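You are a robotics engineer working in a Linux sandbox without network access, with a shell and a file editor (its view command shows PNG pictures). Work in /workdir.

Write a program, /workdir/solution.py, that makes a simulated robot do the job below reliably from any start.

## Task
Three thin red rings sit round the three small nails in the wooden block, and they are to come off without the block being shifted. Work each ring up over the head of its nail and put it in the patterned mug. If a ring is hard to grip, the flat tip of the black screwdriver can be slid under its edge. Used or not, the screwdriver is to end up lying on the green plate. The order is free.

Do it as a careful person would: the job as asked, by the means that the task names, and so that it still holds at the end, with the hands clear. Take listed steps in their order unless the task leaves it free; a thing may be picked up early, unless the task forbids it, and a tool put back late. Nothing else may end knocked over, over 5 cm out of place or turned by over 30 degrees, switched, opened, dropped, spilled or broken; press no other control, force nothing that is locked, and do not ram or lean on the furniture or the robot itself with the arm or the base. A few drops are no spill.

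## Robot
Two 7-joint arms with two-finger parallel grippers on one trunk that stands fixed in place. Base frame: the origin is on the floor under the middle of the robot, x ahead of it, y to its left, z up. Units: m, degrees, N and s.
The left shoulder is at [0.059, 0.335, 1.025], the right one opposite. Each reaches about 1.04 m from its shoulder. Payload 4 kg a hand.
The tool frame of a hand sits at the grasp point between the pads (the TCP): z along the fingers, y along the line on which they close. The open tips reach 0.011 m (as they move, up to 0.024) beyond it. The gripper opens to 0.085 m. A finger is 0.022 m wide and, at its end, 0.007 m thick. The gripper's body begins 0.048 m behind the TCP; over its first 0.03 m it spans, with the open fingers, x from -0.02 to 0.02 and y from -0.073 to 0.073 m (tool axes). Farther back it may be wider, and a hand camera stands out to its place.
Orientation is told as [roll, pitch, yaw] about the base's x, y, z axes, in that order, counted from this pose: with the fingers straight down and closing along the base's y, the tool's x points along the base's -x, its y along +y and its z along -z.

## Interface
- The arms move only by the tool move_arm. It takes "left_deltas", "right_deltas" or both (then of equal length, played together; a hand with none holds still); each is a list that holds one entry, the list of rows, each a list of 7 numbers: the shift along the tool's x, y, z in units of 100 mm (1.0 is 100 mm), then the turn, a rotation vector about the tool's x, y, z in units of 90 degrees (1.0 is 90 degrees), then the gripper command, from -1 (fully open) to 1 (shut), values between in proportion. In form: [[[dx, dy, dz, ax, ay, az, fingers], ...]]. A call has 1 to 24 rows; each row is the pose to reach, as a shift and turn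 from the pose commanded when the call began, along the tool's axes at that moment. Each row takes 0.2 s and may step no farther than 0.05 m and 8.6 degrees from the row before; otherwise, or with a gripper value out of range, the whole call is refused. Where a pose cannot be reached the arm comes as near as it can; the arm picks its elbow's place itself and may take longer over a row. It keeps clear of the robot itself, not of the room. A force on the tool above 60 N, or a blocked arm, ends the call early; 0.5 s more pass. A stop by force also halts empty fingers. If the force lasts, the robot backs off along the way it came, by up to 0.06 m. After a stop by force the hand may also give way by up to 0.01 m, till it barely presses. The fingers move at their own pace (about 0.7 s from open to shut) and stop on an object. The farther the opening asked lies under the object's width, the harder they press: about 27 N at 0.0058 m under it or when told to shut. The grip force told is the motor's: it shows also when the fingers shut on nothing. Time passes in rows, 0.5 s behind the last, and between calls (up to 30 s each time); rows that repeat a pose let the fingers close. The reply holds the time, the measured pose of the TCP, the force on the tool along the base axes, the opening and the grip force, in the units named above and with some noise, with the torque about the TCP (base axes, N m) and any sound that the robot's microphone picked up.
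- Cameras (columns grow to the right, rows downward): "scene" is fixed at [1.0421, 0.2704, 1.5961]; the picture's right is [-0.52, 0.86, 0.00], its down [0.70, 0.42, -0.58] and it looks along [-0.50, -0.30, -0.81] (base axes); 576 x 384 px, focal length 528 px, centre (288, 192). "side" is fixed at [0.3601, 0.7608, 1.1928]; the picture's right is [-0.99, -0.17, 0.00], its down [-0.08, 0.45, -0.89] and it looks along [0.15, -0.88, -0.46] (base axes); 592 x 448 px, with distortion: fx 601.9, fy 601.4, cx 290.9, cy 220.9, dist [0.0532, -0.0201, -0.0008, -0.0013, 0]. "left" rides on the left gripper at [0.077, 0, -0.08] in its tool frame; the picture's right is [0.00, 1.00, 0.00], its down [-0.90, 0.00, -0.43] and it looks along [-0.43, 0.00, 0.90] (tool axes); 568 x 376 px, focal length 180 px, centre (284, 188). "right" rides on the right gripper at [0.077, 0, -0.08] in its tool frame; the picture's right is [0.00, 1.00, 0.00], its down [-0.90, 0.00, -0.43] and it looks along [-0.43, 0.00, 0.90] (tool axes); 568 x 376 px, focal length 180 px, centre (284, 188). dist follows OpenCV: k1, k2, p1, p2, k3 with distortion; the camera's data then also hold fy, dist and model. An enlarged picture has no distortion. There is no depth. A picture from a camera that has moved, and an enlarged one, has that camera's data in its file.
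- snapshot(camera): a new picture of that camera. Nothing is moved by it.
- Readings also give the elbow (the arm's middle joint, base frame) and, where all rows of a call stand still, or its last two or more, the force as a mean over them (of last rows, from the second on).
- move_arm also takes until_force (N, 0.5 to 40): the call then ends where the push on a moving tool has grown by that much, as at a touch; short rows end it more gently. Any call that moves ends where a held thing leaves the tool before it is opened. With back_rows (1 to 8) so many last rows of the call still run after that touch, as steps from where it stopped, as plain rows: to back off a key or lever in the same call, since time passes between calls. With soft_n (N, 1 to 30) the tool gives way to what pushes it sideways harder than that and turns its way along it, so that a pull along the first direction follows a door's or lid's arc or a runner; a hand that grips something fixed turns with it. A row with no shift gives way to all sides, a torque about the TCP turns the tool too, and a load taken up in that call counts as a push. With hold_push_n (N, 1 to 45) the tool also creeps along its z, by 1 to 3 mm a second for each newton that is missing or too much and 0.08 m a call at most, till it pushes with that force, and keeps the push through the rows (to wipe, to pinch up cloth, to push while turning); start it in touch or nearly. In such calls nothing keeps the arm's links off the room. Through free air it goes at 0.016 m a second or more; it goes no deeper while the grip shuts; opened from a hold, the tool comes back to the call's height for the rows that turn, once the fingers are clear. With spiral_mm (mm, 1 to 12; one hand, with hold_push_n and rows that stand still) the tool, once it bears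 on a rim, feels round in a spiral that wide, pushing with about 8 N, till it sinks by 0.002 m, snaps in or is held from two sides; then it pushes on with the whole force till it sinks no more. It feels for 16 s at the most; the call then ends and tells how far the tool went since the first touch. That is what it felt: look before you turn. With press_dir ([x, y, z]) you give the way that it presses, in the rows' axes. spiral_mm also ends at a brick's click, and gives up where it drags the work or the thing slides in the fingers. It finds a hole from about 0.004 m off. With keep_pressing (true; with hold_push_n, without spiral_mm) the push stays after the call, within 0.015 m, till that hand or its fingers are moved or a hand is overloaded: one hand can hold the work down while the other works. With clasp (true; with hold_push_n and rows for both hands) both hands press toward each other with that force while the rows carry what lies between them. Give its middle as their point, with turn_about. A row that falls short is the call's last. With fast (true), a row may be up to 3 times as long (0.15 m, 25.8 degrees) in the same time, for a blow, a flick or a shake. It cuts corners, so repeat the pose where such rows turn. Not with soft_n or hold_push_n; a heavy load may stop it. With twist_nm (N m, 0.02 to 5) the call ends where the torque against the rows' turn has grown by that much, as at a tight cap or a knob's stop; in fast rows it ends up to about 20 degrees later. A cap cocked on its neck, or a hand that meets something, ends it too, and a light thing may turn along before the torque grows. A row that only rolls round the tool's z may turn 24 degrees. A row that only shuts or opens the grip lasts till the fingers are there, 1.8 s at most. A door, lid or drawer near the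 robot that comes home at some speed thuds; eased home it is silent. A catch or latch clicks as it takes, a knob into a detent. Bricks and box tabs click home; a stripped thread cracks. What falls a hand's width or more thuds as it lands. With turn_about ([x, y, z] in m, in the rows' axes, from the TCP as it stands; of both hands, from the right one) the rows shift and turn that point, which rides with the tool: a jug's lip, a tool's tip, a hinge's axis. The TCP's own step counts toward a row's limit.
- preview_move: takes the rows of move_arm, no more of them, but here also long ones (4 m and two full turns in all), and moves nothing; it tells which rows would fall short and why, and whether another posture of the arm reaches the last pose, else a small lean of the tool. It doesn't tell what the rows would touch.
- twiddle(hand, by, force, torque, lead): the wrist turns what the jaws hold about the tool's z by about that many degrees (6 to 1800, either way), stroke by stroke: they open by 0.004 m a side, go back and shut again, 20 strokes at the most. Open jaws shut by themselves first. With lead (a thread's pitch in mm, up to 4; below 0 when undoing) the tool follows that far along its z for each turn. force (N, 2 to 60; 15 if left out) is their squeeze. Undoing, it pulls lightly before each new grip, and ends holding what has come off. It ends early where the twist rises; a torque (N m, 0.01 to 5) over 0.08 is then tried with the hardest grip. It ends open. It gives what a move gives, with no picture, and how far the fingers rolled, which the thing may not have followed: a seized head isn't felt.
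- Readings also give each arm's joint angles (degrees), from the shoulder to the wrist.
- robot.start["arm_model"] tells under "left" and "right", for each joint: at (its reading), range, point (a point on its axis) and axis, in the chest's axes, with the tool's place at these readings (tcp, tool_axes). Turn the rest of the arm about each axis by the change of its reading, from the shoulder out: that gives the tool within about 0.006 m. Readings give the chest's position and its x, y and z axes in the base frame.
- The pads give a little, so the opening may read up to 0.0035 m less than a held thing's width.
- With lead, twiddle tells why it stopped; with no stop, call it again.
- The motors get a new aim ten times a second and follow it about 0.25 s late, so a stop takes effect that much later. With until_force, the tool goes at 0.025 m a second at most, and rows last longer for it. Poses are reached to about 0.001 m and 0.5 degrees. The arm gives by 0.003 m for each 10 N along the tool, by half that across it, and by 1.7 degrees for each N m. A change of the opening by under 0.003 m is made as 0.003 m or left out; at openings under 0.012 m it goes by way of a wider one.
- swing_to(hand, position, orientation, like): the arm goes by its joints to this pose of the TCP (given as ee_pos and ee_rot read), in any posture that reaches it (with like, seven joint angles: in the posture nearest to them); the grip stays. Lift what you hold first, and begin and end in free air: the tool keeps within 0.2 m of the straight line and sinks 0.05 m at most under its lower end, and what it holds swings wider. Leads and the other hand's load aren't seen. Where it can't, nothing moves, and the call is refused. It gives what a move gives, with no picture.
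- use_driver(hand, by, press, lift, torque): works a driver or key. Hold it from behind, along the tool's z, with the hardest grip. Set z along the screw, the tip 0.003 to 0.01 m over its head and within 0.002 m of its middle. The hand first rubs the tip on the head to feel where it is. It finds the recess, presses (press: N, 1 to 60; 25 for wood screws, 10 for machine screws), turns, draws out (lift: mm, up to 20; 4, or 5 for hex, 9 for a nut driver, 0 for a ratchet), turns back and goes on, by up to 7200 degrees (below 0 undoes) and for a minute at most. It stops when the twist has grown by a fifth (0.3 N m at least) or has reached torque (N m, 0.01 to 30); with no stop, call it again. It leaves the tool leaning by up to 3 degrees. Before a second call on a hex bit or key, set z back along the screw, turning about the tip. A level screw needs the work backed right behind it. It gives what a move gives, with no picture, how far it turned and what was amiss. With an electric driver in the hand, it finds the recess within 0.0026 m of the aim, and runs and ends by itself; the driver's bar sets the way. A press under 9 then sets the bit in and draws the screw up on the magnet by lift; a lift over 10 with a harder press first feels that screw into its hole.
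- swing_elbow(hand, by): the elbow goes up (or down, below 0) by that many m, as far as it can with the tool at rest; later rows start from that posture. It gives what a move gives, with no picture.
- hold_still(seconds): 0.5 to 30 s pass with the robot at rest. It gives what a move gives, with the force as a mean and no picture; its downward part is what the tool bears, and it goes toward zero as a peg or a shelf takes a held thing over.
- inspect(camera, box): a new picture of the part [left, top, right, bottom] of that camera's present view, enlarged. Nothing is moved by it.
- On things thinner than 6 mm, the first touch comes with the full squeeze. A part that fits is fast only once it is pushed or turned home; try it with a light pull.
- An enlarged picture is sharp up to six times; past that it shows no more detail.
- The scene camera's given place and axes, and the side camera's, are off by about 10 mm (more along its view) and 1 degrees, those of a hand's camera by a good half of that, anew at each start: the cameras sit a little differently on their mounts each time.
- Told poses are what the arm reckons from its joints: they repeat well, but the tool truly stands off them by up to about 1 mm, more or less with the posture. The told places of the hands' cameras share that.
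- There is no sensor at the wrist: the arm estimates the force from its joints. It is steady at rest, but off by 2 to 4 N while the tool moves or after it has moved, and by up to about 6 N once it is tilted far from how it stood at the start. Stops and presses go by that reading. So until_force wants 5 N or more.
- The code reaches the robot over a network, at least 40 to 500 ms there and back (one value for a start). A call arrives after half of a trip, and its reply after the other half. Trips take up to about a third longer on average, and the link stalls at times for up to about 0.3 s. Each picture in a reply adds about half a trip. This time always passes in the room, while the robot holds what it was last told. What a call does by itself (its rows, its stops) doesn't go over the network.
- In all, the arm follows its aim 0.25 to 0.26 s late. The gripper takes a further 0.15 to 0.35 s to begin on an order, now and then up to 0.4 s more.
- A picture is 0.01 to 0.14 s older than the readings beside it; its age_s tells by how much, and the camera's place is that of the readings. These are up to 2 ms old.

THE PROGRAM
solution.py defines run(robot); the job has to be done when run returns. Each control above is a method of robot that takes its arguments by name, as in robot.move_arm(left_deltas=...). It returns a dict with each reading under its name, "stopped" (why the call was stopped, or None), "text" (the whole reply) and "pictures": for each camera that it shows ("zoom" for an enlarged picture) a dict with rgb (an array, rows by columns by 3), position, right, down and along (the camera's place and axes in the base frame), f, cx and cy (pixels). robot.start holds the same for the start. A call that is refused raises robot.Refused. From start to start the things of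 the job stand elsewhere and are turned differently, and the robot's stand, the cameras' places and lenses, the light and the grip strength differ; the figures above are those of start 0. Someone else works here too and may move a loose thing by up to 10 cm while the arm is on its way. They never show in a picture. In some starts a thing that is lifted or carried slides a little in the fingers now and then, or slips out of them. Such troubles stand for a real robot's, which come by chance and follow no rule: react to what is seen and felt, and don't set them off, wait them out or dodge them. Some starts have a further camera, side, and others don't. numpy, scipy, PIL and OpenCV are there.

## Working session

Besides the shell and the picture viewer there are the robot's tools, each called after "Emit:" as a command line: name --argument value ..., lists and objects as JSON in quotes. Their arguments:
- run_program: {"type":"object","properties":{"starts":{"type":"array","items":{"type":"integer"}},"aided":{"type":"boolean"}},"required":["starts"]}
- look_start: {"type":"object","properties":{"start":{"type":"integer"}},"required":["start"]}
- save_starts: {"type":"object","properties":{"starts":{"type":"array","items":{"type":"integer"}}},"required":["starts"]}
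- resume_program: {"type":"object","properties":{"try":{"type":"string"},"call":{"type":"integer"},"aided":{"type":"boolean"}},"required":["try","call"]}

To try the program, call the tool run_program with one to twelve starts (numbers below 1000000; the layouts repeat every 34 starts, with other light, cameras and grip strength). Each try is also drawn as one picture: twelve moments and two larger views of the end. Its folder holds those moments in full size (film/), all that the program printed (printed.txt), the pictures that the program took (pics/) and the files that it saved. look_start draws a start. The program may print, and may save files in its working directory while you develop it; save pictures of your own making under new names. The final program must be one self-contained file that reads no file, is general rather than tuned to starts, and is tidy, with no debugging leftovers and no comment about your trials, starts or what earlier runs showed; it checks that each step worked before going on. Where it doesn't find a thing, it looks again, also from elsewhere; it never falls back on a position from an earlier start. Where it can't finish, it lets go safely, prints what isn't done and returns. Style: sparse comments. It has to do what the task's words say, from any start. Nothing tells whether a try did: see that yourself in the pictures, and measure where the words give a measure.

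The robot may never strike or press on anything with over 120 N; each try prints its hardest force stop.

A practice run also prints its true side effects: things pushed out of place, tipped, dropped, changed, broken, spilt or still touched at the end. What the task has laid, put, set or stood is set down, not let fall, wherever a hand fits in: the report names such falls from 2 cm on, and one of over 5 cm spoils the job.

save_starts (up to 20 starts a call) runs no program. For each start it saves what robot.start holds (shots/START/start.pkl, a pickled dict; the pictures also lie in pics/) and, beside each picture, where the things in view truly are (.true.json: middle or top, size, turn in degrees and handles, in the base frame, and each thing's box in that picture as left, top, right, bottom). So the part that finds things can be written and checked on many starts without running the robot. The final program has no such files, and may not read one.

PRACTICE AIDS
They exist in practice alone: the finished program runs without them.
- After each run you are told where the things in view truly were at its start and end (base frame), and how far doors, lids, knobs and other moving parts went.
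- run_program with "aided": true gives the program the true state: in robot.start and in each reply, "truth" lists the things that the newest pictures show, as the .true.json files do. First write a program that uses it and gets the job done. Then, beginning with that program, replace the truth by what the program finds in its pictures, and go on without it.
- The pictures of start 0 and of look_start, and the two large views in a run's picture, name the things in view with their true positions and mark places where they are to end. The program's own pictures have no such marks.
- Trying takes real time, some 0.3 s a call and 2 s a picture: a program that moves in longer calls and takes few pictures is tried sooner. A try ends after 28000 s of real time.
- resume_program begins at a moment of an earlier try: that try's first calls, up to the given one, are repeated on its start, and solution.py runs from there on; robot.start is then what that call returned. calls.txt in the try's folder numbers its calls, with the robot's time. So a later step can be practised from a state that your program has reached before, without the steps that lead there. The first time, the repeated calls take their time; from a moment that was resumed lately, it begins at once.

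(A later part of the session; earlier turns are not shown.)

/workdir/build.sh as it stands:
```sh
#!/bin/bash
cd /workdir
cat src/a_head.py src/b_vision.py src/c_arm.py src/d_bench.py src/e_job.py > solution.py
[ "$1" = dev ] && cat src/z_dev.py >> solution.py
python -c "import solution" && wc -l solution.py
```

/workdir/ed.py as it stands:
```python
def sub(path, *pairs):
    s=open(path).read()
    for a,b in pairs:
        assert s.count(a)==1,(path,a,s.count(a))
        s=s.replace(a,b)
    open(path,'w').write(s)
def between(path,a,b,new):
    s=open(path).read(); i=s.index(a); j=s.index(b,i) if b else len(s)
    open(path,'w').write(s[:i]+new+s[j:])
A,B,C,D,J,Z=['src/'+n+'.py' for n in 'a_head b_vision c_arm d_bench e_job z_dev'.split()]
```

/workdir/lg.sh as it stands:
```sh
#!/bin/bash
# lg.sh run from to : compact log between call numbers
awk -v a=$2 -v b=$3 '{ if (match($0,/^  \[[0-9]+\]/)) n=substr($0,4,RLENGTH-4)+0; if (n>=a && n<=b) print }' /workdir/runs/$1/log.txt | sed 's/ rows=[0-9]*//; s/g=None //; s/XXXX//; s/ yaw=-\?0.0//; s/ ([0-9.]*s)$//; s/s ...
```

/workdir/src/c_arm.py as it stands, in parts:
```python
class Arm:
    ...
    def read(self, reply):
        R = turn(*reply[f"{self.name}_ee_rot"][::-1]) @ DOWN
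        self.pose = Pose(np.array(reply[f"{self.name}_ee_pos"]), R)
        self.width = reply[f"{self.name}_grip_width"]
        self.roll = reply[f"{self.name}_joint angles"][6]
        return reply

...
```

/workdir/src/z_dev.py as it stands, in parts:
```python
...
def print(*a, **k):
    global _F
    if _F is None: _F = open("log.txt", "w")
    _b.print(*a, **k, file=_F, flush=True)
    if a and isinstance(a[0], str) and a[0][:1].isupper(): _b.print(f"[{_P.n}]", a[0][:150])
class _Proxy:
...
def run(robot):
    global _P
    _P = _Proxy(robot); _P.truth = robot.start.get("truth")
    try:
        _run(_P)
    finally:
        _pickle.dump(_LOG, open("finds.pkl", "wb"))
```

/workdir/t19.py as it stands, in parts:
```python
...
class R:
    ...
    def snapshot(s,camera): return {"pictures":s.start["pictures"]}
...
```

Emit:
run_program --starts '[72,77,78,79,81,85,86,87,88,89]' --aided true

```text
start 72: the program ran to its end; ended at 235 s after 175 calls; force stops 0; side effects: none; picture: runs/024_start72/film.png
truly, at the start (base frame, m): hose washer middle [0.36, -0.27, 0.749], turned 180.0 degrees; mug middle [0.715, -0.492, 0.698], turned -20.0 degrees; hose washer middle [0.36, -0.35, 0.749], turned 180.0 degrees; hose washer middle [0.36, -0.43, 0.749], turned -135.0 degrees; flat screwdriver middle [0.241, -0.368, 0.673], turned -102.0 degrees; plate middle [0.367, -0.672, 0.669], turned -84.0 degrees; kettle plug middle [0.56, -0.801, 1.16], turned 180.0 degrees; kettle cord middle [0.638, -0.689, 0.787]; first nail middle [0.36, -0.27, 0.761], slid to 0.0 (shut 0.0, open 0.022); third nail middle [0.36, -0.43, 0.761], slid to 0.0 (shut 0.0, open 0.022); second nail middle [0.36, -0.35, 0.761], slid to 0.0 (shut 0.0, open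 0.022); microwave time dial middle [0.473, 0.126, 0.597], turned to -0.0 degrees (shut 0.0, open 330.0); blocking with nails middle [0.36, -0.35, 0.702], turned 180.0 degrees; plywood board middle [0.58, -0.45, 0.649], turned 180.0 degrees
truly, at the end (base frame, m): hose washer middle [0.701, -0.486, 0.673], turned -169.0 degrees; mug middle [0.715, -0.492, 0.698], turned -20.0 degrees; hose washer middle [0.701, -0.487, 0.669], turned 178.0 degrees; hose washer middle [0.7, -0.487, 0.666], turned 100.0 degrees; flat screwdriver middle [0.356, -0.668, 0.687], turned 151.0 degrees; plate middle [0.367, -0.671, 0.669], turned -83.0 degrees; second nail middle [0.36, -0.35, 0.761], slid to 0.0 (shut 0.0, open 0.022); first nail middle [0.36, -0.27, 0.761], slid to -0.0 (shut 0.0, open 0.022); third nail middle [0.36, -0.43, 0.761], slid to 0.0 (shut 0.0, open 0.022); blocking with nails middle [0.36, -0.35, 0.702], turned -180.0 degrees; soda cup middle [0.58, 0.525, 0.815], turned 180.0 degrees; takeout box middle [0.62, 0.31, 0.76], turned -90.0 degrees; kettle lid middle [0.784, -0.296, 0.873], turned to -0.0 degrees (shut 0.0, open 82.0)
truly, parts that move: first nail slides from 0 (shut) to 22 (open) mm: 0 at the start, 0 to 0 on the way, -0 at the end; third nail slides from 0 (shut) to 22 (open) mm: 0 at the start, 0 to 0 on the way, 0 at the end; second nail slides from 0 (shut) to 22 (open) mm: 0 at the start, 0 to 0 on the way, 0 at the end; microwave time dial turns from 0 (shut) to 330 (open) degrees: -0 at the start, -0 to -0 on the way, -0 at the end; kettle lid turns from 0 (shut) to 82 (open) degrees: -0 at the start, -0 to -0 on the way, -0 at the end; kettle switch turns from 0 (shut) to 14 (open) degrees: 0 at the start, 0 to 0 on the way, 0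 at the end
[130] Setback: the right arm stopped: stopped in row 7 (right hand): the held thing left the tool; the commanded pose is now the measured one.

start 77: the program ran to its end; ended at 202 s after 158 calls; force stops 0; side effects: none; picture: runs/024_start77/film.png
truly, at the start (base frame, m): hose washer middle [0.445, 0.134, 0.749], turned -135.0 degrees; mug middle [0.52, 0.228, 0.698], turned 15.0 degrees; hose washer middle [0.502, 0.078, 0.749], turned -135.0 degrees; hose washer middle [0.559, 0.021, 0.749], turned -90.0 degrees; flat screwdriver middle [0.354, 0.018, 0.673], turned 141.0 degrees; plate middle [0.736, -0.134, 0.669], turned -138.0 degrees; third nail middle [0.559, 0.021, 0.761], slid to 0.0 (shut 0.0, open 0.022); second nail middle [0.502, 0.078, 0.761], slid to 0.0 (shut 0.0, open 0.022); first nail middle [0.445, 0.134, 0.761], slid to 0.0 (shut 0.0, open 0.022); blocking with nails middle [0.502, 0.078, 0.702], turned -135.0 degrees; kettle lid middle [0.763, 0.416, 0.873], turned to -0.0 degrees (shut 0.0, open 82.0); kettle switch middle [0.653, 0.41, 0.696], turned to 0.0 degrees (shut 0.0, open 14.0); kettle middle [0.751, 0.391, 0.772], turned -115.0 degrees
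truly, at the end (base frame, m): hose washer middle [0.504, 0.222, 0.666], turned -137.0 degrees; mug middle [0.519, 0.228, 0.698], turned 16.0 degrees; hose washer middle [0.504, 0.224, 0.669], turned -123.0 degrees; hose washer middle [0.505, 0.224, 0.673], turned -68.0 degrees; flat screwdriver middle [0.738, -0.13, 0.688], turned 60.0 degrees; plate middle [0.736, -0.133, 0.669], turned -139.0 degrees; first nail middle [0.446, 0.135, 0.761], slid to 0.0 (shut 0.0, open 0.022); second nail middle [0.502, 0.078, 0.761], slid to -0.0 (shut 0.0, open 0.022); kettle lid middle [0.763, 0.416, 0.873], turned to -0.0 degrees (shut 0.0, open 82.0); blocking with nails middle [0.502, 0.078, 0.702], turned -135.0 degrees; kettle switch middle [0.653, 0.41, 0.696], turned to 0.0 degrees (shut 0.0, open 14.0)
truly, parts that move: third nail slides from 0 (shut) to 22 (open) mm: 0 at the start, 0 to 0 on the way, -0 at the end; second nail slides from 0 (shut) to 22 (open) mm: 0 at the start, 0 to 0 on the way, -0 at the end; first nail slides from 0 (shut) to 22 (open) mm: 0 at the start, 0 to 0 on the way, 0 at the end; kettle lid turns from 0 (shut) to 82 (open) degrees: -0 at the start, -0 to -0 on the way, -0 at the end; kettle switch turns from 0 (shut) to 14 (open) degrees: 0 at the start, 0 to 0 on the way, 0 at the end; microwave time dial turns from 0 (shut) to 330 (open) degrees: -0 at the start, -0 to -0 on the way, -0 at the end

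start 78: the program ran to its end; ended at 196 s after 157 calls; force stops 0; side effects: none; picture: runs/024_start78/film.png
truly, at the start (base frame, m): hose washer middle [0.481, 0.099, 0.749], turned -135.0 degrees; mug middle [0.507, 0.262, 0.698], turned -177.0 degrees; hose washer middle [0.537, 0.043, 0.749], turned -135.0 degrees; hose washer middle [0.594, -0.014, 0.749], turned -90.0 degrees; flat screwdriver middle [0.484, -0.098, 0.673], turned 139.0 degrees; plate middle [0.718, -0.263, 0.669], turned 45.0 degrees; first nail middle [0.481, 0.099, 0.761], slid to 0.0 (shut 0.0, open 0.022); second nail middle [0.537, 0.043, 0.761], slid to 0.0 (shut 0.0, open 0.022); third nail middle [0.594, -0.014, 0.761], slid to 0.0 (shut 0.0, open 0.022); blocking with nails middle [0.537, 0.043, 0.702], turned -135.0 degrees; kettle lid middle [0.799, 0.381, 0.873], turned to -0.0 degrees (shut 0.0, open 82.0); kettle switch middle [0.689, 0.375, 0.696], turned to 0.0 degrees (shut 0.0, open 14.0); kettle middle [0.786, 0.356, 0.772], turned -115.0 degrees
truly, at the end (base frame, m): hose washer middle [0.523, 0.264, 0.666], turned -166.0 degrees; mug middle [0.509, 0.263, 0.698], turned -178.0 degrees; hose washer middle [0.523, 0.264, 0.669], turned -114.0 degrees; hose washer middle [0.525, 0.265, 0.673], turned -76.0 degrees; flat screwdriver middle [0.715, -0.268, 0.688], turned -106.0 degrees; plate middle [0.718, -0.263, 0.669], turned 45.0 degrees; first nail middle [0.481, 0.099, 0.761], slid to 0.0 (shut 0.0, open 0.022); second nail middle [0.537, 0.043, 0.761], slid to 0.0 (shut 0.0, open 0.022); kettle lid middle [0.798, 0.381, 0.873], turned to -0.0 degrees (shut 0.0, open 82.0)
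truly, parts that move: first nail slides from 0 (shut) to 22 (open) mm: 0 at the start, 0 to 0 on the way, 0 at the end; second nail slides from 0 (shut) to 22 (open) mm: 0 at the start, 0 to 0 on the way, 0 at the end; third nail slides from 0 (shut) to 22 (open) mm: 0 at the start, 0 to 0 on the way, 0 at the end; kettle lid turns from 0 (shut) to 82 (open) degrees: -0 at the start, -0 to -0 on the way, -0 at the end; kettle switch turns from 0 (shut) to 14 (open) degrees: 0 at the start, 0 to 0 on the way, 0 at the end; microwave time dial turns from 0 (shut) to 330 (open) degrees: -0 at the start, -0 to -0 on the way, -0 at the end

start 79: the program ran to its end; ended at 209 s after 159 calls; force stops 0; side effects: none; picture: runs/024_start79/film.png
truly, at the start (base frame, m): hose washer middle [0.516, 0.134, 0.749], turned -135.0 degrees; mug middle [0.634, 0.208, 0.698], turned 138.0 degrees; hose washer middle [0.573, 0.078, 0.749], turned -135.0 degrees; hose washer middle [0.629, 0.021, 0.749], turned -90.0 degrees; flat screwdriver middle [0.546, -0.09, 0.673], turned -34.0 degrees; plate middle [0.83, -0.162, 0.669], turned 135.0 degrees; first nail middle [0.516, 0.134, 0.761], slid to 0.0 (shut 0.0, open 0.022); second nail middle [0.573, 0.078, 0.761], slid to 0.0 (shut 0.0, open 0.022); third nail middle [0.629, 0.021, 0.761], slid to 0.0 (shut 0.0, open 0.022); blocking with nails middle [0.573, 0.078, 0.702], turned -135.0 degrees; kettle lid middle [0.834, 0.416, 0.873], turned to -0.0 degrees (shut 0.0, open 82.0); kettle switch middle [0.724, 0.41, 0.696], turned to 0.0 degrees (shut 0.0, open 14.0); kettle middle [0.822, 0.391, 0.772], turned -115.0 degrees
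truly, at the end (base frame, m): hose washer middle [0.645, 0.198, 0.669], turned -131.0 degrees; mug middle [0.634, 0.207, 0.698], turned 137.0 degrees; hose washer middle [0.646, 0.196, 0.666], turned -146.0 degrees; hose washer middle [0.644, 0.2, 0.673], turned -93.0 degrees; flat screwdriver middle [0.837, -0.149, 0.687], turned 75.0 degrees; plate middle [0.831, -0.162, 0.669], turned 135.0 degrees; first nail middle [0.516, 0.135, 0.761], slid to 0.0 (shut 0.0, open 0.022); second nail middle [0.573, 0.078, 0.761], slid to -0.0 (shut 0.0, open 0.022)
truly, parts that move: first nail slides from 0 (shut) to 22 (open) mm: 0 at the start, 0 to 0 on the way, 0 at the end; second nail slides from 0 (shut) to 22 (open) mm: 0 at the start, 0 to 0 on the way, -0 at the end; third nail slides from 0 (shut) to 22 (open) mm: 0 at the start, 0 to 0 on the way, -0 at the end; kettle lid turns from 0 (shut) to 82 (open) degrees: -0 at the start, -0 to -0 on the way, -0 at the end; kettle switch turns from 0 (shut) to 14 (open) degrees: 0 at the start, 0 to 0 on the way, 0 at the end; microwave time dial turns from 0 (shut) to 330 (open) degrees: -0 at the start, -0 to -0 on the way, -0 at the end

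start 81: the program ran to its end; ended at 224 s after 157 calls; force stops 0; side effects: none; picture: runs/024_start81/film.png
truly, at the start (base frame, m): hose washer middle [0.481, 0.099, 0.749], turned -135.0 degrees; mug middle [0.715, 0.083, 0.698], turned 69.0 degrees; hose washer middle [0.537, 0.043, 0.749], turned -135.0 degrees; hose washer middle [0.594, -0.014, 0.749], turned -90.0 degrees; flat screwdriver middle [0.434, -0.037, 0.673], turned -50.0 degrees; plate middle [0.776, -0.187, 0.669], turned 129.0 degrees; first nail middle [0.481, 0.099, 0.761], slid to 0.0 (shut 0.0, open 0.022); third nail middle [0.594, -0.014, 0.761], slid to 0.0 (shut 0.0, open 0.022); second nail middle [0.537, 0.043, 0.761], slid to 0.0 (shut 0.0, open 0.022); blocking with nails middle [0.537, 0.043, 0.702], turned -135.0 degrees
truly, at the end (base frame, m): hose washer middle [0.712, 0.071, 0.673], turned -129.0 degrees; mug middle [0.715, 0.083, 0.698], turned 70.0 degrees; hose washer middle [0.711, 0.07, 0.669], turned -133.0 degrees; hose washer middle [0.711, 0.068, 0.666], turned -122.0 degrees; flat screwdriver middle [0.792, -0.187, 0.687], turned 0.0 degrees; plate middle [0.776, -0.186, 0.669], turned 129.0 degrees; first nail middle [0.481, 0.099, 0.761], slid to -0.0 (shut 0.0, open 0.022); second nail middle [0.537, 0.043, 0.761], slid to 0.0 (shut 0.0, open 0.022)
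truly, parts that move: first nail slides from 0 (shut) to 22 (open) mm: 0 at the start, 0 to 0 on the way, -0 at the end; third nail slides from 0 (shut) to 22 (open) mm: 0 at the start, 0 to 0 on the way, 0 at the end; second nail slides from 0 (shut) to 22 (open) mm: 0 at the start, 0 to 0 on the way, 0 at the end; kettle lid turns from 0 (shut) to 82 (open) degrees: -0 at the start, -0 to -0 on the way, -0 at the end; kettle switch turns from 0 (shut) to 14 (open) degrees: 0 at the start, 0 to 0 on the way, 0 at the end; microwave time dial turns from 0 (shut) to 330 (open) degrees: -0 at the start, -0 to -0 on the way, -0 at the end

start 85: the program ran to its end; ended at 202 s after 162 calls; force stops 0; side effects: none; picture: runs/024_start85/film.png
truly, at the start (base frame, m): hose washer middle [0.445, 0.134, 0.749], turned -135.0 degrees; mug middle [0.581, 0.25, 0.698], turned 9.0 degrees; hose washer middle [0.502, 0.078, 0.749], turned -135.0 degrees; hose washer middle [0.559, 0.021, 0.749], turned -90.0 degrees; flat screwdriver middle [0.593, -0.203, 0.673], turned 136.0 degrees; plate middle [0.734, -0.068, 0.669], turned -131.0 degrees; first nail middle [0.445, 0.134, 0.761], slid to 0.0 (shut 0.0, open 0.022); second nail middle [0.502, 0.078, 0.761], slid to 0.0 (shut 0.0, open 0.022); third nail middle [0.559, 0.021, 0.761], slid to 0.0 (shut 0.0, open 0.022); kettle lid middle [0.763, 0.416, 0.873], turned to -0.0 degrees (shut 0.0, open 82.0); blocking with nails middle [0.502, 0.078, 0.702], turned -135.0 degrees; kettle switch middle [0.653, 0.41, 0.696], turned to 0.0 degrees (shut 0.0, open 14.0); kettle middle [0.751, 0.391, 0.772], turned -115.0 degrees
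truly, at the end (base frame, m): hose washer middle [0.567, 0.25, 0.666], turned -125.0 degrees; mug middle [0.581, 0.252, 0.698], turned 7.0 degrees; hose washer middle [0.566, 0.251, 0.669], turned -122.0 degrees; hose washer middle [0.567, 0.251, 0.673], turned -66.0 degrees; flat screwdriver middle [0.74, -0.054, 0.687], turned 74.0 degrees; plate middle [0.733, -0.068, 0.669], turned -132.0 degrees; first nail middle [0.445, 0.135, 0.761], slid to 0.0 (shut 0.0, open 0.022); second nail middle [0.502, 0.078, 0.761], slid to -0.0 (shut 0.0, open 0.022); kettle lid middle [0.763, 0.416, 0.873], turned to -0.0 degrees (shut 0.0, open 82.0); blocking with nails middle [0.502, 0.078, 0.702], turned -135.0 degrees; kettle switch middle [0.653, 0.41, 0.696], turned to 0.0 degrees (shut 0.0, open 14.0)
truly, parts that move: first nail slides from 0 (shut) to 22 (open) mm: 0 at the start, 0 to 0 on the way, 0 at the end; second nail slides from 0 (shut) to 22 (open) mm: 0 at the start, 0 to 0 on the way, -0 at the end; third nail slides from 0 (shut) to 22 (open) mm: 0 at the start, 0 to 0 on the way, -0 at the end; kettle lid turns from 0 (shut) to 82 (open) degrees: -0 at the start, -0 to -0 on the way, -0 at the end; kettle switch turns from 0 (shut) to 14 (open) degrees: 0 at the start, 0 to 0 on the way, 0 at the end; microwave time dial turns from 0 (shut) to 330 (open) degrees: -0 at the start, -0 to -0 on the way, -0 at the end

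start 86: the program ran to its end; ended at 210 s after 157 calls; force stops 0; side effects: none; picture: runs/024_start86/film.png
truly, at the start (base frame, m): hose washer middle [0.481, 0.099, 0.749], turned -135.0 degrees; mug middle [0.552, 0.189, 0.698], turned 65.0 degrees; hose washer middle [0.537, 0.043, 0.749], turned -135.0 degrees; hose washer middle [0.594, -0.014, 0.749], turned -90.0 degrees; flat screwdriver middle [0.509, -0.085, 0.673], turned -45.0 degrees; plate middle [0.764, -0.141, 0.669], turned -135.0 degrees; third nail middle [0.594, -0.014, 0.761], slid to 0.0 (shut 0.0, open 0.022); first nail middle [0.481, 0.099, 0.761], slid to 0.0 (shut 0.0, open 0.022); second nail middle [0.537, 0.043, 0.761], slid to 0.0 (shut 0.0, open 0.022); blocking with nails middle [0.537, 0.043, 0.702], turned -135.0 degrees; kettle lid middle [0.799, 0.381, 0.873], turned to -0.0 degrees (shut 0.0, open 82.0); kettle switch middle [0.689, 0.375, 0.696], turned to 0.0 degrees (shut 0.0, open 14.0); kettle middle [0.786, 0.356, 0.772], turned -115.0 degrees
truly, at the end (base frame, m): hose washer middle [0.552, 0.186, 0.666], turned -140.0 degrees; mug middle [0.552, 0.189, 0.698], turned 65.0 degrees; hose washer middle [0.545, 0.175, 0.668], turned -117.0 degrees; hose washer middle [0.545, 0.176, 0.672], turned -79.0 degrees; flat screwdriver middle [0.781, -0.14, 0.687], turned 1.0 degrees; plate middle [0.764, -0.141, 0.669], turned -136.0 degrees; first nail middle [0.481, 0.099, 0.761], slid to 0.0 (shut 0.0, open 0.022); second nail middle [0.537, 0.043, 0.761], slid to -0.0 (shut 0.0, open 0.022); kettle lid middle [0.798, 0.381, 0.873], turned to -0.0 degrees (shut 0.0, open 82.0)
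truly, parts that move: third nail slides from 0 (shut) to 22 (open) mm: 0 at the start, 0 to 0 on the way, -0 at the end; first nail slides from 0 (shut) to 22 (open) mm: 0 at the start, 0 to 0 on the way, 0 at the end; second nail slides from 0 (shut) to 22 (open) mm: 0 at the start, 0 to 0 on the way, -0 at the end; kettle lid turns from 0 (shut) to 82 (open) degrees: -0 at the start, -0 to -0 on the way, -0 at the end; kettle switch turns from 0 (shut) to 14 (open) degrees: 0 at the start, 0 to 0 on the way, 0 at the end; microwave time dial turns from 0 (shut) to 330 (open) degrees: -0 at the start, -0 to -0 on the way, -0 at the end

start 87: the program ran to its end; ended at 262 s after 184 calls; force stops 0; side effects: none; picture: runs/024_start87/film.png
truly, at the start (base frame, m): hose washer middle [0.481, 0.099, 0.749], turned -135.0 degrees; mug middle [0.52, 0.299, 0.698], turned -129.0 degrees; hose washer middle [0.537, 0.043, 0.749], turned -135.0 degrees; hose washer middle [0.594, -0.014, 0.749], turned -90.0 degrees; flat screwdriver middle [0.499, -0.116, 0.673], turned 133.0 degrees; plate middle [0.763, -0.152, 0.669], turned -136.0 degrees; third nail middle [0.594, -0.014, 0.761], slid to 0.0 (shut 0.0, open 0.022); first nail middle [0.481, 0.099, 0.761], slid to 0.0 (shut 0.0, open 0.022); second nail middle [0.537, 0.043, 0.761], slid to 0.0 (shut 0.0, open 0.022); kettle lid middle [0.799, 0.381, 0.873], turned to -0.0 degrees (shut 0.0, open 82.0); blocking with nails middle [0.537, 0.043, 0.702], turned -135.0 degrees; kettle switch middle [0.689, 0.375, 0.696], turned to 0.0 degrees (shut 0.0, open 14.0); kettle middle [0.786, 0.356, 0.772], turned -115.0 degrees
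truly, at the end (base frame, m): hose washer middle [0.531, 0.311, 0.666], turned -156.0 degrees; mug middle [0.52, 0.3, 0.698], turned -130.0 degrees; hose washer middle [0.53, 0.312, 0.669], turned -101.0 degrees; hose washer middle [0.531, 0.311, 0.673], turned -60.0 degrees; flat screwdriver middle [0.769, -0.146, 0.688], turned 59.0 degrees; plate middle [0.762, -0.15, 0.669], turned -138.0 degrees; first nail middle [0.481, 0.099, 0.761], slid to 0.0 (shut 0.0, open 0.022); second nail middle [0.537, 0.043, 0.761], slid to -0.0 (shut 0.0, open 0.022); kettle lid middle [0.798, 0.381, 0.873], turned to -0.0 degrees (shut 0.0, open 82.0)
truly, parts that move: third nail slides from 0 (shut) to 22 (open) mm: 0 at the start, 0 to 0 on the way, -0 at the end; first nail slides from 0 (shut) to 22 (open) mm: 0 at the start, 0 to 0 on the way, 0 at the end; second nail slides from 0 (shut) to 22 (open) mm: 0 at the start, 0 to 0 on the way, -0 at the end; kettle lid turns from 0 (shut) to 82 (open) degrees: -0 at the start, -0 to -0 on the way, -0 at the end; kettle switch turns from 0 (shut) to 14 (open) degrees: 0 at the start, 0 to 0 on the way, 0 at the end; microwave time dial turns from 0 (shut) to 330 (open) degrees: -0 at the start, -0 to -0 on the way, -0 at the end
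[38] Setback: the screwdriver is no longer where it was.

start 88: the program ran to its end; ended at 233 s after 161 calls; force stops 0; side effects: none; picture: runs/024_start88/film.png
truly, at the start (base frame, m): hose washer middle [0.516, 0.064, 0.749], turned -135.0 degrees; mug middle [0.714, 0.143, 0.698], turned 36.0 degrees; hose washer middle [0.573, 0.007, 0.749], turned -135.0 degrees; hose washer middle [0.629, -0.049, 0.749], turned -90.0 degrees; flat screwdriver middle [0.467, -0.024, 0.673], turned 129.0 degrees; plate middle [0.774, -0.232, 0.669], turned 75.0 degrees; first nail middle [0.516, 0.064, 0.761], slid to 0.0 (shut 0.0, open 0.022); second nail middle [0.573, 0.007, 0.761], slid to 0.0 (shut 0.0, open 0.022); third nail middle [0.629, -0.049, 0.761], slid to 0.0 (shut 0.0, open 0.022); blocking with nails middle [0.573, 0.007, 0.702], turned -135.0 degrees; kettle lid middle [0.834, 0.345, 0.873], turned to -0.0 degrees (shut 0.0, open 82.0); kettle switch middle [0.724, 0.339, 0.696], turned to 0.0 degrees (shut 0.0, open 14.0)
truly, at the end (base frame, m): hose washer middle [0.702, 0.135, 0.673], turned -124.0 degrees; mug middle [0.715, 0.143, 0.698], turned 36.0 degrees; hose washer middle [0.702, 0.134, 0.666], turned -163.0 degrees; hose washer middle [0.702, 0.135, 0.669], turned -70.0 degrees; flat screwdriver middle [0.776, -0.228, 0.688], turned 45.0 degrees; plate middle [0.775, -0.233, 0.669], turned 76.0 degrees; first nail middle [0.516, 0.064, 0.761], slid to 0.0 (shut 0.0, open 0.022); takeout box middle [0.29, 0.658, 0.76], turned -45.0 degrees
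truly, parts that move: first nail slides from 0 (shut) to 22 (open) mm: 0 at the start, 0 to 0 on the way, 0 at the end; second nail slides from 0 (shut) to 22 (open) mm: 0 at the start, 0 to 0 on the way, 0 at the end; third nail slides from 0 (shut) to 22 (open) mm: 0 at the start, 0 to 0 on the way, -0 at the end; kettle lid turns from 0 (shut) to 82 (open) degrees: -0 at the start, -0 to -0 on the way, -0 at the end; kettle switch turns from 0 (shut) to 14 (open) degrees: 0 at the start, 0 to 0 on the way, 0 at the end; microwave time dial turns from 0 (shut) to 330 (open) degrees: -0 at the start, -0 to -0 on the way, -0 at the end

start 89: the program ran to its end; ended at 187 s after 157 calls; force stops 0; side effects: none; picture: runs/024_start89/film.png
truly, at the start (base frame, m): hose washer middle [0.481, 0.028, 0.749], turned -135.0 degrees; mug middle [0.638, 0.068, 0.698], turned 101.0 degrees; hose washer middle [0.537, -0.028, 0.749], turned -135.0 degrees; hose washer middle [0.594, -0.085, 0.749], turned -90.0 degrees; flat screwdriver middle [0.479, -0.139, 0.673], turned 119.0 degrees; plate middle [0.747, -0.266, 0.669], turned 104.0 degrees; first nail middle [0.481, 0.028, 0.761], slid to 0.0 (shut 0.0, open 0.022); second nail middle [0.537, -0.028, 0.761], slid to 0.0 (shut 0.0, open 0.022); kettle lid middle [0.799, 0.31, 0.873], turned to -0.0 degrees (shut 0.0, open 82.0); blocking with nails middle [0.537, -0.028, 0.702], turned -135.0 degrees; third nail middle [0.594, -0.085, 0.761], slid to 0.0 (shut 0.0, open 0.022); kettle switch middle [0.689, 0.304, 0.696], turned to 0.0 degrees (shut 0.0, open 14.0); kettle middle [0.786, 0.285, 0.772], turned -115.0 degrees; plywood board middle [0.764, 0.057, 0.649], turned -135.0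 degrees; kettle base middle [0.8, 0.313, 0.669], turned -115.0 degrees
truly, at the end (base frame, m): hose washer middle [0.651, 0.062, 0.672], turned -124.0 degrees; mug middle [0.639, 0.069, 0.698], turned 101.0 degrees; hose washer middle [0.643, 0.054, 0.666], turned -157.0 degrees; hose washer middle [0.642, 0.055, 0.669], turned -84.0 degrees; flat screwdriver middle [0.752, -0.252, 0.687], turned 75.0 degrees; plate middle [0.746, -0.266, 0.669], turned 103.0 degrees; takeout box middle [0.254, 0.622, 0.76], turned -45.0 degrees; first nail middle [0.481, 0.029, 0.761], slid to -0.0 (shut 0.0, open 0.022); third nail middle [0.594, -0.085, 0.761], slid to 0.0 (shut 0.0, open 0.022); second nail middle [0.537, -0.028, 0.761], slid to 0.0 (shut 0.0, open 0.022); kettle lid middle [0.799, 0.31, 0.873], turned to -0.0 degrees (shut 0.0, open 82.0)
truly, parts that move: first nail slides from 0 (shut) to 22 (open) mm: 0 at the start, 0 to 0 on the way, -0 at the end; second nail slides from 0 (shut) to 22 (open) mm: 0 at the start, 0 to 0 on the way, 0 at the end; kettle lid turns from 0 (shut) to 82 (open) degrees: -0 at the start, -0 to -0 on the way, -0 at the end; third nail slides from 0 (shut) to 22 (open) mm: 0 at the start, 0 to 0 on the way, 0 at the end; kettle switch turns from 0 (shut) to 14 (open) degrees: 0 at the start, 0 to 0 on the way, 0 at the end; microwave time dial turns from 0 (shut) to 330 (open) degrees: -0 at the start, -0 to -0 on the way, -0 at the end
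```

Emit:
resume_program --try "023_start72" --call 42 --aided true

```text
start 72: the program crashed; ended at 50 s after 0 calls; force stops 0; side effects: none; picture: runs/025_start72/film.png
truly, at the start (base frame, m): hose washer middle [0.36, -0.27, 0.749], turned 180.0 degrees; mug middle [0.715, -0.492, 0.698], turned -20.0 degrees; hose washer middle [0.36, -0.35, 0.749], turned 180.0 degrees; hose washer middle [0.36, -0.43, 0.749], turned -135.0 degrees; flat screwdriver middle [0.241, -0.368, 0.673], turned -102.0 degrees; plate middle [0.367, -0.672, 0.669], turned -84.0 degrees; kettle plug middle [0.56, -0.801, 1.16], turned 180.0 degrees; kettle cord middle [0.638, -0.689, 0.787]; first nail middle [0.36, -0.27, 0.761], slid to 0.0 (shut 0.0, open 0.022); third nail middle [0.36, -0.43, 0.761], slid to 0.0 (shut 0.0, open 0.022); second nail middle [0.36, -0.35, 0.761], slid to 0.0 (shut 0.0, open 0.022); microwave time dial middle [0.473, 0.126, 0.597], turned to -0.0 degrees (shut 0.0, open 330.0); blocking with nails middle [0.36, -0.35, 0.702], turned 180.0 degrees; plywood board middle [0.58, -0.45, 0.649], turned 180.0 degrees
truly, at the end (base frame, m): hose washer middle [0.36, -0.27, 0.749], turned 180.0 degrees; mug middle [0.715, -0.492, 0.698], turned -20.0 degrees; hose washer middle [0.36, -0.349, 0.749], turned -180.0 degrees; hose washer middle [0.36, -0.429, 0.749], turned -135.0 degrees; flat screwdriver middle [0.232, -0.281, 0.673], turned -102.0 degrees; plate middle [0.367, -0.672, 0.669], turned -84.0 degrees; second nail middle [0.36, -0.35, 0.761], slid to 0.0 (shut 0.0, open 0.022); first nail middle [0.36, -0.27, 0.761], slid to -0.0 (shut 0.0, open 0.022); third nail middle [0.36, -0.43, 0.761], slid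 to 0.0 (shut 0.0, open 0.022); blocking with nails middle [0.36, -0.35, 0.702], turned 180.0 degrees; soda cup middle [0.58, 0.525, 0.815], turned 180.0 degrees; takeout box middle [0.62, 0.31, 0.76], turned -90.0 degrees; plywood board middle [0.58, -0.45, 0.649], turned 180.0 degrees
truly, parts that move: first nail slides from 0 (shut) to 22 (open) mm: 0 at the start, 0 to 0 on the way, -0 at the end; third nail slides from 0 (shut) to 22 (open) mm: 0 at the start, 0 to 0 on the way, 0 at the end; second nail slides from 0 (shut) to 22 (open) mm: 0 at the start, 0 to 0 on the way, 0 at the end; microwave time dial turns from 0 (shut) to 330 (open) degrees: -0 at the start, -0 to -0 on the way, -0 at the end; kettle lid turns from 0 (shut) to 82 (open) degrees: -0 at the start, -0 to -0 on the way, -0 at the end; kettle switch turns from 0 (shut) to 14 (open) degrees: 0 at the start, 0 to 0 on the way, 0 at the end
Traceback (most recent call last):
  File "solution.py", line 1272, in run
    _run(_P)
    ~~~~^^^^
  File "solution.py", line 1170, in run
    job = Job(robot)
  File "solution.py", line 810, in __init__
    self.arms = [Arm(robot, name) for name in ("left", "right")]
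                 ~~~^^^^^^^^^^^^^
  File "solution.py", line 501, in __init__
    self.lens = robot.start["pictures"][name]
                ~~~~~~~~~~~~~~~~~~~~~~~^^^^^^
KeyError: 'left'
```

```bash
cd /workdir && python - <<'E'
from ed import *
sub(Z,('''    _P = _Proxy(robot);''','''    for _c in ("left", "right"):
        if _c not in robot.start["pictures"]: robot.start["pictures"][_c] = robot.snapshot(camera=_c)["pictures"][_c]
    _P = _Proxy(robot);'''))
E
./build.sh dev
```

```text
1277 solution.py
```

Emit:
resume_program --try "023_start72" --call 42 --aided true

```text
start 72: the program ran to its end; ended at 259 s after 179 calls; force stops 0; side effects: none; picture: runs/026_start72/film.png
truly, at the start (base frame, m): hose washer middle [0.36, -0.27, 0.749], turned 180.0 degrees; mug middle [0.715, -0.492, 0.698], turned -20.0 degrees; hose washer middle [0.36, -0.35, 0.749], turned 180.0 degrees; hose washer middle [0.36, -0.43, 0.749], turned -135.0 degrees; flat screwdriver middle [0.241, -0.368, 0.673], turned -102.0 degrees; plate middle [0.367, -0.672, 0.669], turned -84.0 degrees; kettle plug middle [0.56, -0.801, 1.16], turned 180.0 degrees; kettle cord middle [0.638, -0.689, 0.787]; first nail middle [0.36, -0.27, 0.761], slid to 0.0 (shut 0.0, open 0.022); third nail middle [0.36, -0.43, 0.761], slid to 0.0 (shut 0.0, open 0.022); second nail middle [0.36, -0.35, 0.761], slid to 0.0 (shut 0.0, open 0.022); microwave time dial middle [0.473, 0.126, 0.597], turned to -0.0 degrees (shut 0.0, open 330.0); blocking with nails middle [0.36, -0.35, 0.702], turned 180.0 degrees; plywood board middle [0.58, -0.45, 0.649], turned 180.0 degrees
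truly, at the end (base frame, m): hose washer middle [0.71, -0.494, 0.672], turned -39.0 degrees; mug middle [0.715, -0.493, 0.698], turned -20.0 degrees; hose washer middle [0.701, -0.488, 0.669], turned 168.0 degrees; hose washer middle [0.701, -0.489, 0.666], turned -39.0 degrees; flat screwdriver middle [0.36, -0.674, 0.688], turned -165.0 degrees; plate middle [0.367, -0.674, 0.669], turned -86.0 degrees; second nail middle [0.36, -0.35, 0.761], slid to 0.0 (shut 0.0, open 0.022); first nail middle [0.36, -0.27, 0.761], slid to 0.0 (shut 0.0, open 0.022); blocking with nails middle [0.36, -0.35, 0.702], turned -180.0 degrees; soda cup middle [0.58, 0.525, 0.815], turned 180.0 degrees; takeout box middle [0.62, 0.31, 0.76], turned -90.0 degrees; kettle lid middle [0.784, -0.296, 0.873], turned to -0.0 degrees (shut 0.0, open 82.0)
truly, parts that move: first nail slides from 0 (shut) to 22 (open) mm: 0 at the start, 0 to 0 on the way, 0 at the end; third nail slides from 0 (shut) to 22 (open) mm: 0 at the start, 0 to 0 on the way, 0 at the end; second nail slides from 0 (shut) to 22 (open) mm: 0 at the start, 0 to 0 on the way, 0 at the end; microwave time dial turns from 0 (shut) to 330 (open) degrees: -0 at the start, -0 to -0 on the way, -0 at the end; kettle lid turns from 0 (shut) to 82 (open) degrees: -0 at the start, -0 to -0 on the way, -0 at the end; kettle switch turns from 0 (shut) to 14 (open) degrees: 0 at the start, 0 to 0 on the way, 0 at the end; microwave start button slides from 0 (shut) to 2 (open) mm: -0 at the start, -0 to -0 on the way, -0 at the end
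[137] Setback: the right arm stopped: stopped in row 18 (right hand): the held thing left the tool; the commanded pose is now the measured one.
[177] Not sure: a ring slipped and was not found again. It may have fallen into the mug.
```

```bash
cd /workdir && ./lg.sh 026_start72 0 60 160 | grep -v "find_block"; ./lg.sh 026_start72 128 145 160
```

```text
calibrate []
  vantage: [ 0.3519 -0.3921  0.9302] stance [-100.    0.    0.]
  [5] t=55.4 r p=[0.3521, -0.3927, 0.9291] r=[0.1, 0.4, -100.1] F=[0.7, -1.3, -0.5] w=0.0851 f=0.0 j7=79.9
  [7] find_mug s=0.02 -> None
  [8] find_mug s=0.13 -> None
  [11] find_mug s=0.04 -> [ 0.6998 -0.4855  0.7415] gr=0.0 sup=0.67 ERR [-0.2  1. ]
  vantage: [ 0.3542 -0.3616  0.8612] stance [-80.   8. -16.]
  [13] t=58.0 r p=[0.3537, -0.3609, 0.8616] r=[5.1, -17.3, -80.7] F=[1.0, -0.1, 0.8] w=0.0851 f=0.1 j7=41.2
  vantage: [ 0.3031 -0.3624  0.8612] stance [-160.    8.    0.]
  [16] t=61.5 r p=[0.3027, -0.3631, 0.8614] r=[2.6, 7.4, -160.0] F=[0.6, -0.6, 1.6] w=0.0851 f=0.0 j7=21.1
  vantage: [ 0.3235 -0.3387  0.8612] stance [120.   8.  16.]
  [19] t=64.8 r p=[0.3238, -0.3379, 0.8609] r=[-15.2, -9.6, 121.3] F=[-0.4, -1.0, 1.5] w=0.0851 f=0.0 j7=-13.7
  mount 12 [-4.4  3.   5.3] [0.38 0.74 0.21] rings [[0.3596, -0.4302, 0.748], [0.3598, -0.3504, 0.748], [0.3601, -0.2702, 0.748]] miss 0.23
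  mount 12 [-4.5  2.9  5.4] [0.38 0.77 0.22] rings [[0.3597, -0.4302, 0.7479], [0.3598, -0.3504, 0.7479], [0.3601, -0.2702, 0.7479]] miss 0.22
locate ['screwdriver']
  vantage: [ 0.2015 -0.2392  0.9272] stance [-160.    0.    0.]
  [22] t=68.9 r p=[0.2016, -0.2395, 0.9279] r=[0.0, 0.0, -159.6] F=[1.8, -1.4, 0.0] w=0.0851 f=0.0 j7=6.4
  [23] find_driver s=0.02 -> [ 0.2457 -0.2218  0.673 ] yaw=-103.0 gr=0.0 sup=0.84 ERR [1.3 0.5]
  [24] find_plate s=0.02 -> [ 0.3656 -0.6721  0.6792] gr=0.3 sup=0.58 ERR [-1.4 -0.1]
  [25] find_plate s=0.13 -> [ 0.3653 -0.6716  0.6792] gr=0.7 sup=0.62 ERR [-1.7  0.4]
pick_driver []
  [26] find_mug s=0.02 -> None
  [27] find_mug s=0.13 -> None
  [28] t=72.0 r p=[0.2016, -0.2398, 0.9276] r=[-0.2, -0.1, -159.8] F=[1.8, -1.4, -0.3] w=0.0464 f=0.1 j7=6.5
  driver_plan: [ 0.2459 -0.2209  0.6833] stance [77. -1. -5.]
  [30] t=76.7 r p=[0.2483, -0.2091, 0.8239] r=[0.1, 5.2, 76.8] F=[0.5, -0.9, 0.6] w=0.0464 f=0.0 j7=-164.9
  [33] find_driver s=0.02 -> [ 0.2457 -0.2208  0.673 ] yaw=-103.5 gr=0.0 sup=0.86 ERR [1.3 1.5]
  driver_plan: [ 0.2459 -0.2199  0.6833] stance [-104.   -1.   -5.]
  [35] t=83.2 r p=[0.2491, -0.2085, 0.8245] r=[1.9, -4.3, -124.2] F=[-0.3, -1.6, -0.5] w=0.0464 f=0.2 j7=-42.1
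  [36] t=84.4 r p=[0.2488, -0.2076, 0.824] r=[0.1, -5.1, -103.4] F=[0.5, -1.9, 0.9] w=0.0464 f=0.0 j7=-26.3
  [39] find_driver s=0.02 -> [ 0.2447 -0.2248  0.673 ] yaw=-103.0 gr=0.0 sup=0.79 ERR [ 0.3 -2.5]
  driver_plan: [ 0.2446 -0.2225  0.6856] stance [-103.    1.  -10.]
  [41] t=86.6 r p=[0.2434, -0.1974, 0.8246] r=[3.3, -10.1, -103.6] F=[0.9, -1.0, 0.0] w=0.0464 f=0.0 j7=-32.1
  [44] find_driver s=0.02 -> [ 0.2437 -0.2248  0.673 ] yaw=-103.5 gr=0.0 sup=0.80 ERR [-0.7 -2.5]
  driver_plan: [ 0.2442 -0.2229  0.684 ] stance [-104.   -2.  -10.]
  [46] t=89.4 r p=[0.25, -0.1977, 0.8241] r=[-0.5, -10.1, -103.4] F=[1.9, -1.0, -1.3] w=0.0464 f=0.2 j7=-25.7
  [47] t=94.5 r g=8 p=[0.2449, -0.2187, 0.7111] r=[-0.3, -9.9, -103.5] F=[0.2, 0.7, 0.5] w=0.0461 f=0.1 j7=-52.4
  [48] t=95.9 r g=8 p=[0.2441, -0.2215, 0.692] r=[0.1, -10.1, -103.5] F=[0.3, -0.1, 1.7] w=0.0461 f=0.1 j7=-58.0
  [49] t=97.5 r g=6 p=[0.2442, -0.2234, 0.6829] r=[0.1, -10.1, -103.5] F=[0.6, -0.9, 2.0] w=0.0461 f=0.2 j7=-59.9
  [50] t=99.1 r p=[0.245, -0.223, 0.6833] r=[0.1, -10.1, -103.5] F=[1.1, -0.2, 1.9] w=0.0331 f=27.8 j7=-59.6
  [51] driver_slide 0.0045
  [52] t=100.8 r p=[0.2467, -0.2166, 0.722] r=[0.2, -10.0, -103.5] F=[2.8, -1.6, -0.8] w=0.0331 f=27.8 j7=-50.0
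lay_driver []
  plate_plan: [ 0.4139 -0.6591  0.7105] stance [-165.  -10.   -3.]
  [54] t=123.6 r p=[0.4049, -0.6363, 0.8257] r=[-0.1, -9.9, -161.8] F=[1.3, -1.4, -1.0] w=0.0328 f=27.6 j7=14.3
  [55] t=124.3 r p=[0.4126, -0.6586, 0.8248] r=[0.0, -10.0, -165.0] F=[2.1, -0.8, 0.1] w=0.0328 f=27.8 j7=15.2
  [56] find_plate s=0.02 -> [ 0.368  -0.6737  0.6792] gr=-0.9 sup=0.73 ERR [ 1.  -1.7]
  plate_plan: [ 0.4163 -0.6608  0.7105] stance [-165.  -10.   -3.]
  [58] t=127.4 r p=[0.4171, -0.6612, 0.737] r=[0.1, -10.1, -165.0] F=[1.1, -2.0, -0.7] w=0.0328 f=27.6 j7=10.6
  [59] find_plate s=0.02 -> [ 0.369  -0.6722  0.6792] gr=-2.2 sup=0.65 ERR [ 2.  -0.2]
  [60] find_plate s=0.13 -> [ 0.369  -0.6724  0.6792] gr=-2.2 sup=0.65 ERR [ 2.  -0.4]
  plate_plan: [ 0.4173 -0.6592  0.7105] stance [-165.  -10.   -3.]
  [128] t=218.3 r g=8 p=[0.3601, -0.2713, 0.7775] r=[0.0, 0.1, -20.1] F=[2.4, -0.8, 0.7] w=0.0364 f=0.0 j7=72.0
  [129] t=221.2 r g=5 p=[0.3613, -0.2708, 0.7695] r=[0.0, 0.1, -20.1] F=[1.6, -0.6, 0.4] w=0.0364 f=0.0 j7=71.1 STOP  11 : touch
  [130] t=222.1 r p=[0.3615, -0.2712, 0.7707] r=[0.0, 0.0, -20.1] F=[1.9, -0.4, -0.4] w=0.0364 f=0.1 j7=71.2
  [131] t=223.6 r p=[0.3615, -0.2712, 0.7707] r=[0.0, 0.0, -20.1] F=[2.0, -0.8, -0.5] w=0.0245 f=11.0 j7=71.2
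  [132] find_ring s=0.005 -> [ 0.3601 -0.2718  0.7492] gr=-0.2 sup=0.72 ERR [ 0.1 -0.8]
  [132] find_nail_head s=0.008 -> [ 0.3613 -0.2715  0.7697]
  [133] t=225.3 r p=[0.3621, -0.271, 0.7773] r=[0.0, 0.0, -20.1] F=[3.4, -0.6, -0.1] w=0.0245 f=11.4 j7=72.2
  [134] t=227.9 r g=6 p=[0.3627, -0.2707, 0.805] r=[0.0, 0.0, -20.1] F=[1.4, -0.7, -0.9] w=0.0245 f=11.0 j7=75.8
drop_ring []
  [135] t=228.6 r p=[0.3627, -0.2707, 0.8242] r=[0.1, 0.0, -20.2] F=[1.9, -0.3, -0.4] w=0.0245 f=11.2 j7=78.3
  mug_plan: [ 0.7013 -0.488   0.7762] stance [-50.   0.   0.]
  [137] t=233.8 r p=[0.7185, -0.5036, 0.8244] r=[-0.3, 0.0, -49.6] F=[1.4, -0.2, 1.2] w=0.0196 f=0.0 j7=124.1 STOP  18 : the held thing left the tool TEXT heard
Setback: the right arm stopped:  18 : the held thing left the tool; the commanded pose is now the measured one.
recover []
  [138] t=235.3 r p=[0.7185, -0.5038, 0.8245] r=[-0.3, -0.2, -49.7] F=[1.6, -0.2, 0.9] w=0.0275 f=0.1 j7=123.9
search_rings []
  vantage: [ 0.3943 -0.3792  0.9272] stance [-40.   0.   0.]
  [140] t=238.3 r p=[0.3941, -0.3802, 0.9279] r=[0.0, 0.0, -39.9] F=[1.5, -0.2, 1.8] w=0.0275 f=0.1 j7=92.7
  [141] find_block s=0.02 -> [ 0.359  -0.35    0.7462] yaw=89.8 gr=-0.2 sup=1.00 ERR [-1.  0.]
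  [142] find_mug s=0.02 -> None
  [143] find_mug s=0.13 -> None
  vantage: [ 0.3948 -0.2623  0.9272] stance [-40.   0.  16.]
```

View /workdir/runs/026_start72/film.png

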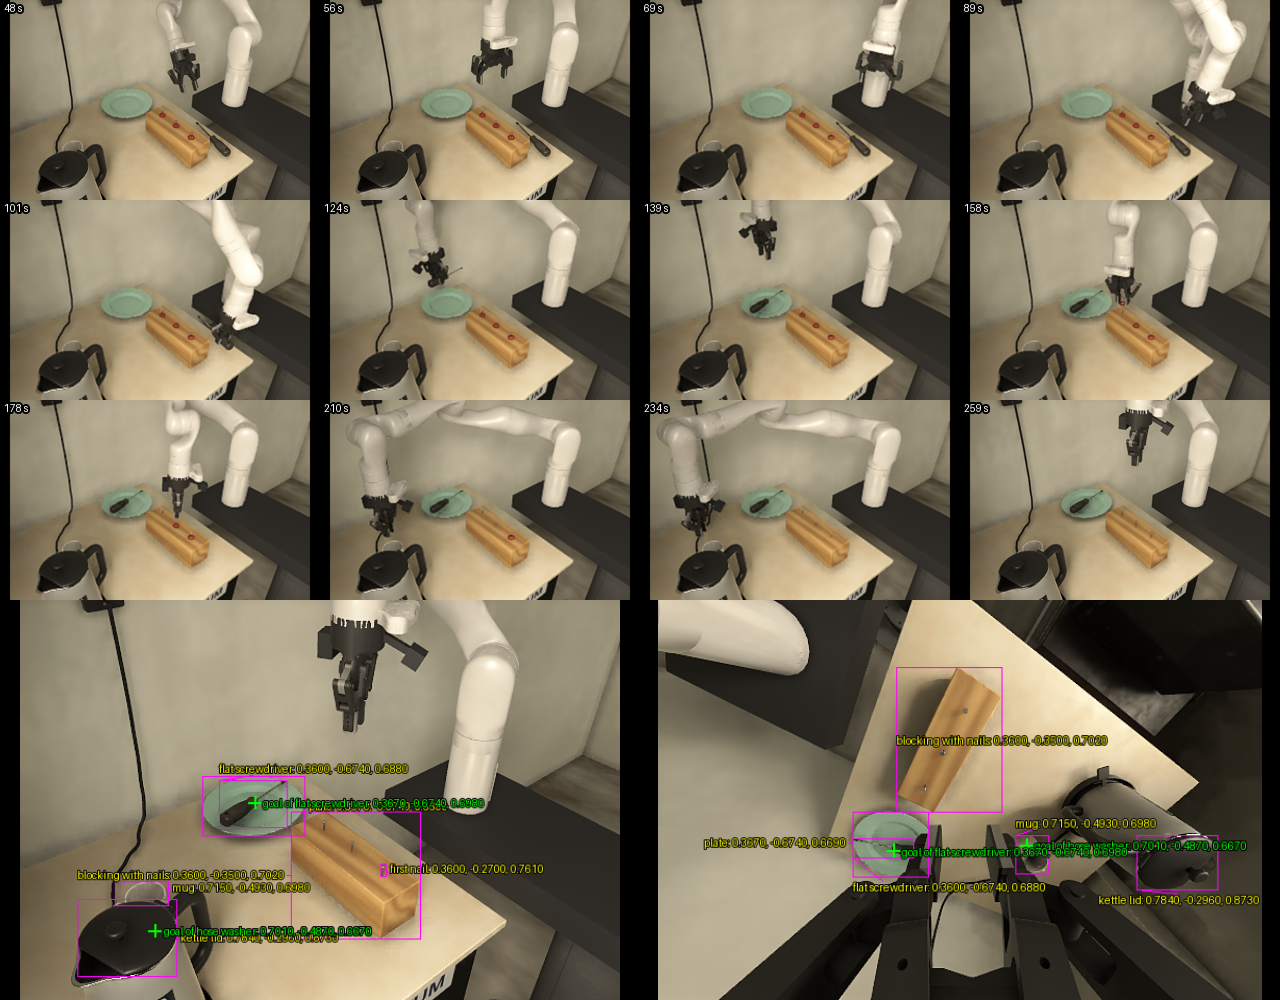

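```bash
cd /workdir && ls runs | wc -l && python - <<'E'
import glob,re,os
n=0;k=0
for f in sorted(glob.glob('runs/*/log.txt')):
    L=open(f).read().splitlines(); n+=1
    stage='';mug=None;hit=False
    for i,l in enumerate(L):
        if re.match(r'[a-z_]+ \[',l): stage=l.split()[0]
        m=re.search(r'mug_plan: \[ *([-\d.]+) +([-\d.]+)',l)
        if m: mug=tuple(map(float,m.groups()))
        if ('left the tool' in l and 'STOP' in l) or 'slipped out' in l:
            p=re.search(r'p=\[([-\d.]+), ([-\d.]+), ([-\d.]+)\]',l)
            p=tuple(map(float,p.groups())) if p else None
            d=round(((p[0]-mug[0])**2+(p[1]-mug[1])**2)**.5,3) if p and mug else None
            nxt=[re.search(r'-> (\[[^\]]*\])',x).group(1) for x in L[i:i+40] if re.search(r'find_(cocked_)?ring s=0.015 -> \[',x)][:3]
            print(f[5:-8],stage,re.search(r't=[\d.]+',l).group(0) if p else l[:50],p,'dmug',d,nxt if 'ring' in stage else ''); hit=True
    k+=hit
print(n,k)
E
```

```text
87
012_start46 pick_driver t=61.0 (0.4862, 0.0075, 0.7295) dmug None 
012_start46 lay_driver t=87.3 (0.5696, -0.0825, 0.7409) dmug None 
012_start46 lay_driver t=112.6 (0.537, -0.0445, 0.7298) dmug None 
012_start46 pick_ring t=203.5 (0.6351, 0.0175, 0.8) dmug 0.169 ['[0.6329 0.019  0.75  ]', '[0.6334 0.0187 0.75  ]']
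016_start52 pick_driver t=39.0 (0.4619, -0.0463, 0.7235) dmug None 
016_start53 pick_driver t=39.5 (0.5374, -0.1575, 0.7249) dmug None 
016_start54 drop_ring t=199.6 (0.7025, 0.1346, 0.778) dmug 0.0 []
023_start72 pick_ring t=207.1 (0.3611, -0.4308, 0.805) dmug None ['[ 0.3592 -0.4319  0.7477]', '[ 0.3601 -0.3505  0.7477]', '[ 0.3607 -0.2712  0.7477]']
023_start72 drop_ring t=438.6 (0.7019, -0.4903, 0.7831) dmug 0.003 []
024_start72 drop_ring t=183.0 (0.4961, -0.3468, 0.8246) dmug 0.249 ['[ 0.4634 -0.3261  0.6592]', '[ 0.4632 -0.3257  0.6592]']
026_start72 drop_ring t=233.8 (0.7185, -0.5036, 0.8244) dmug 0.023 []
74 7
```

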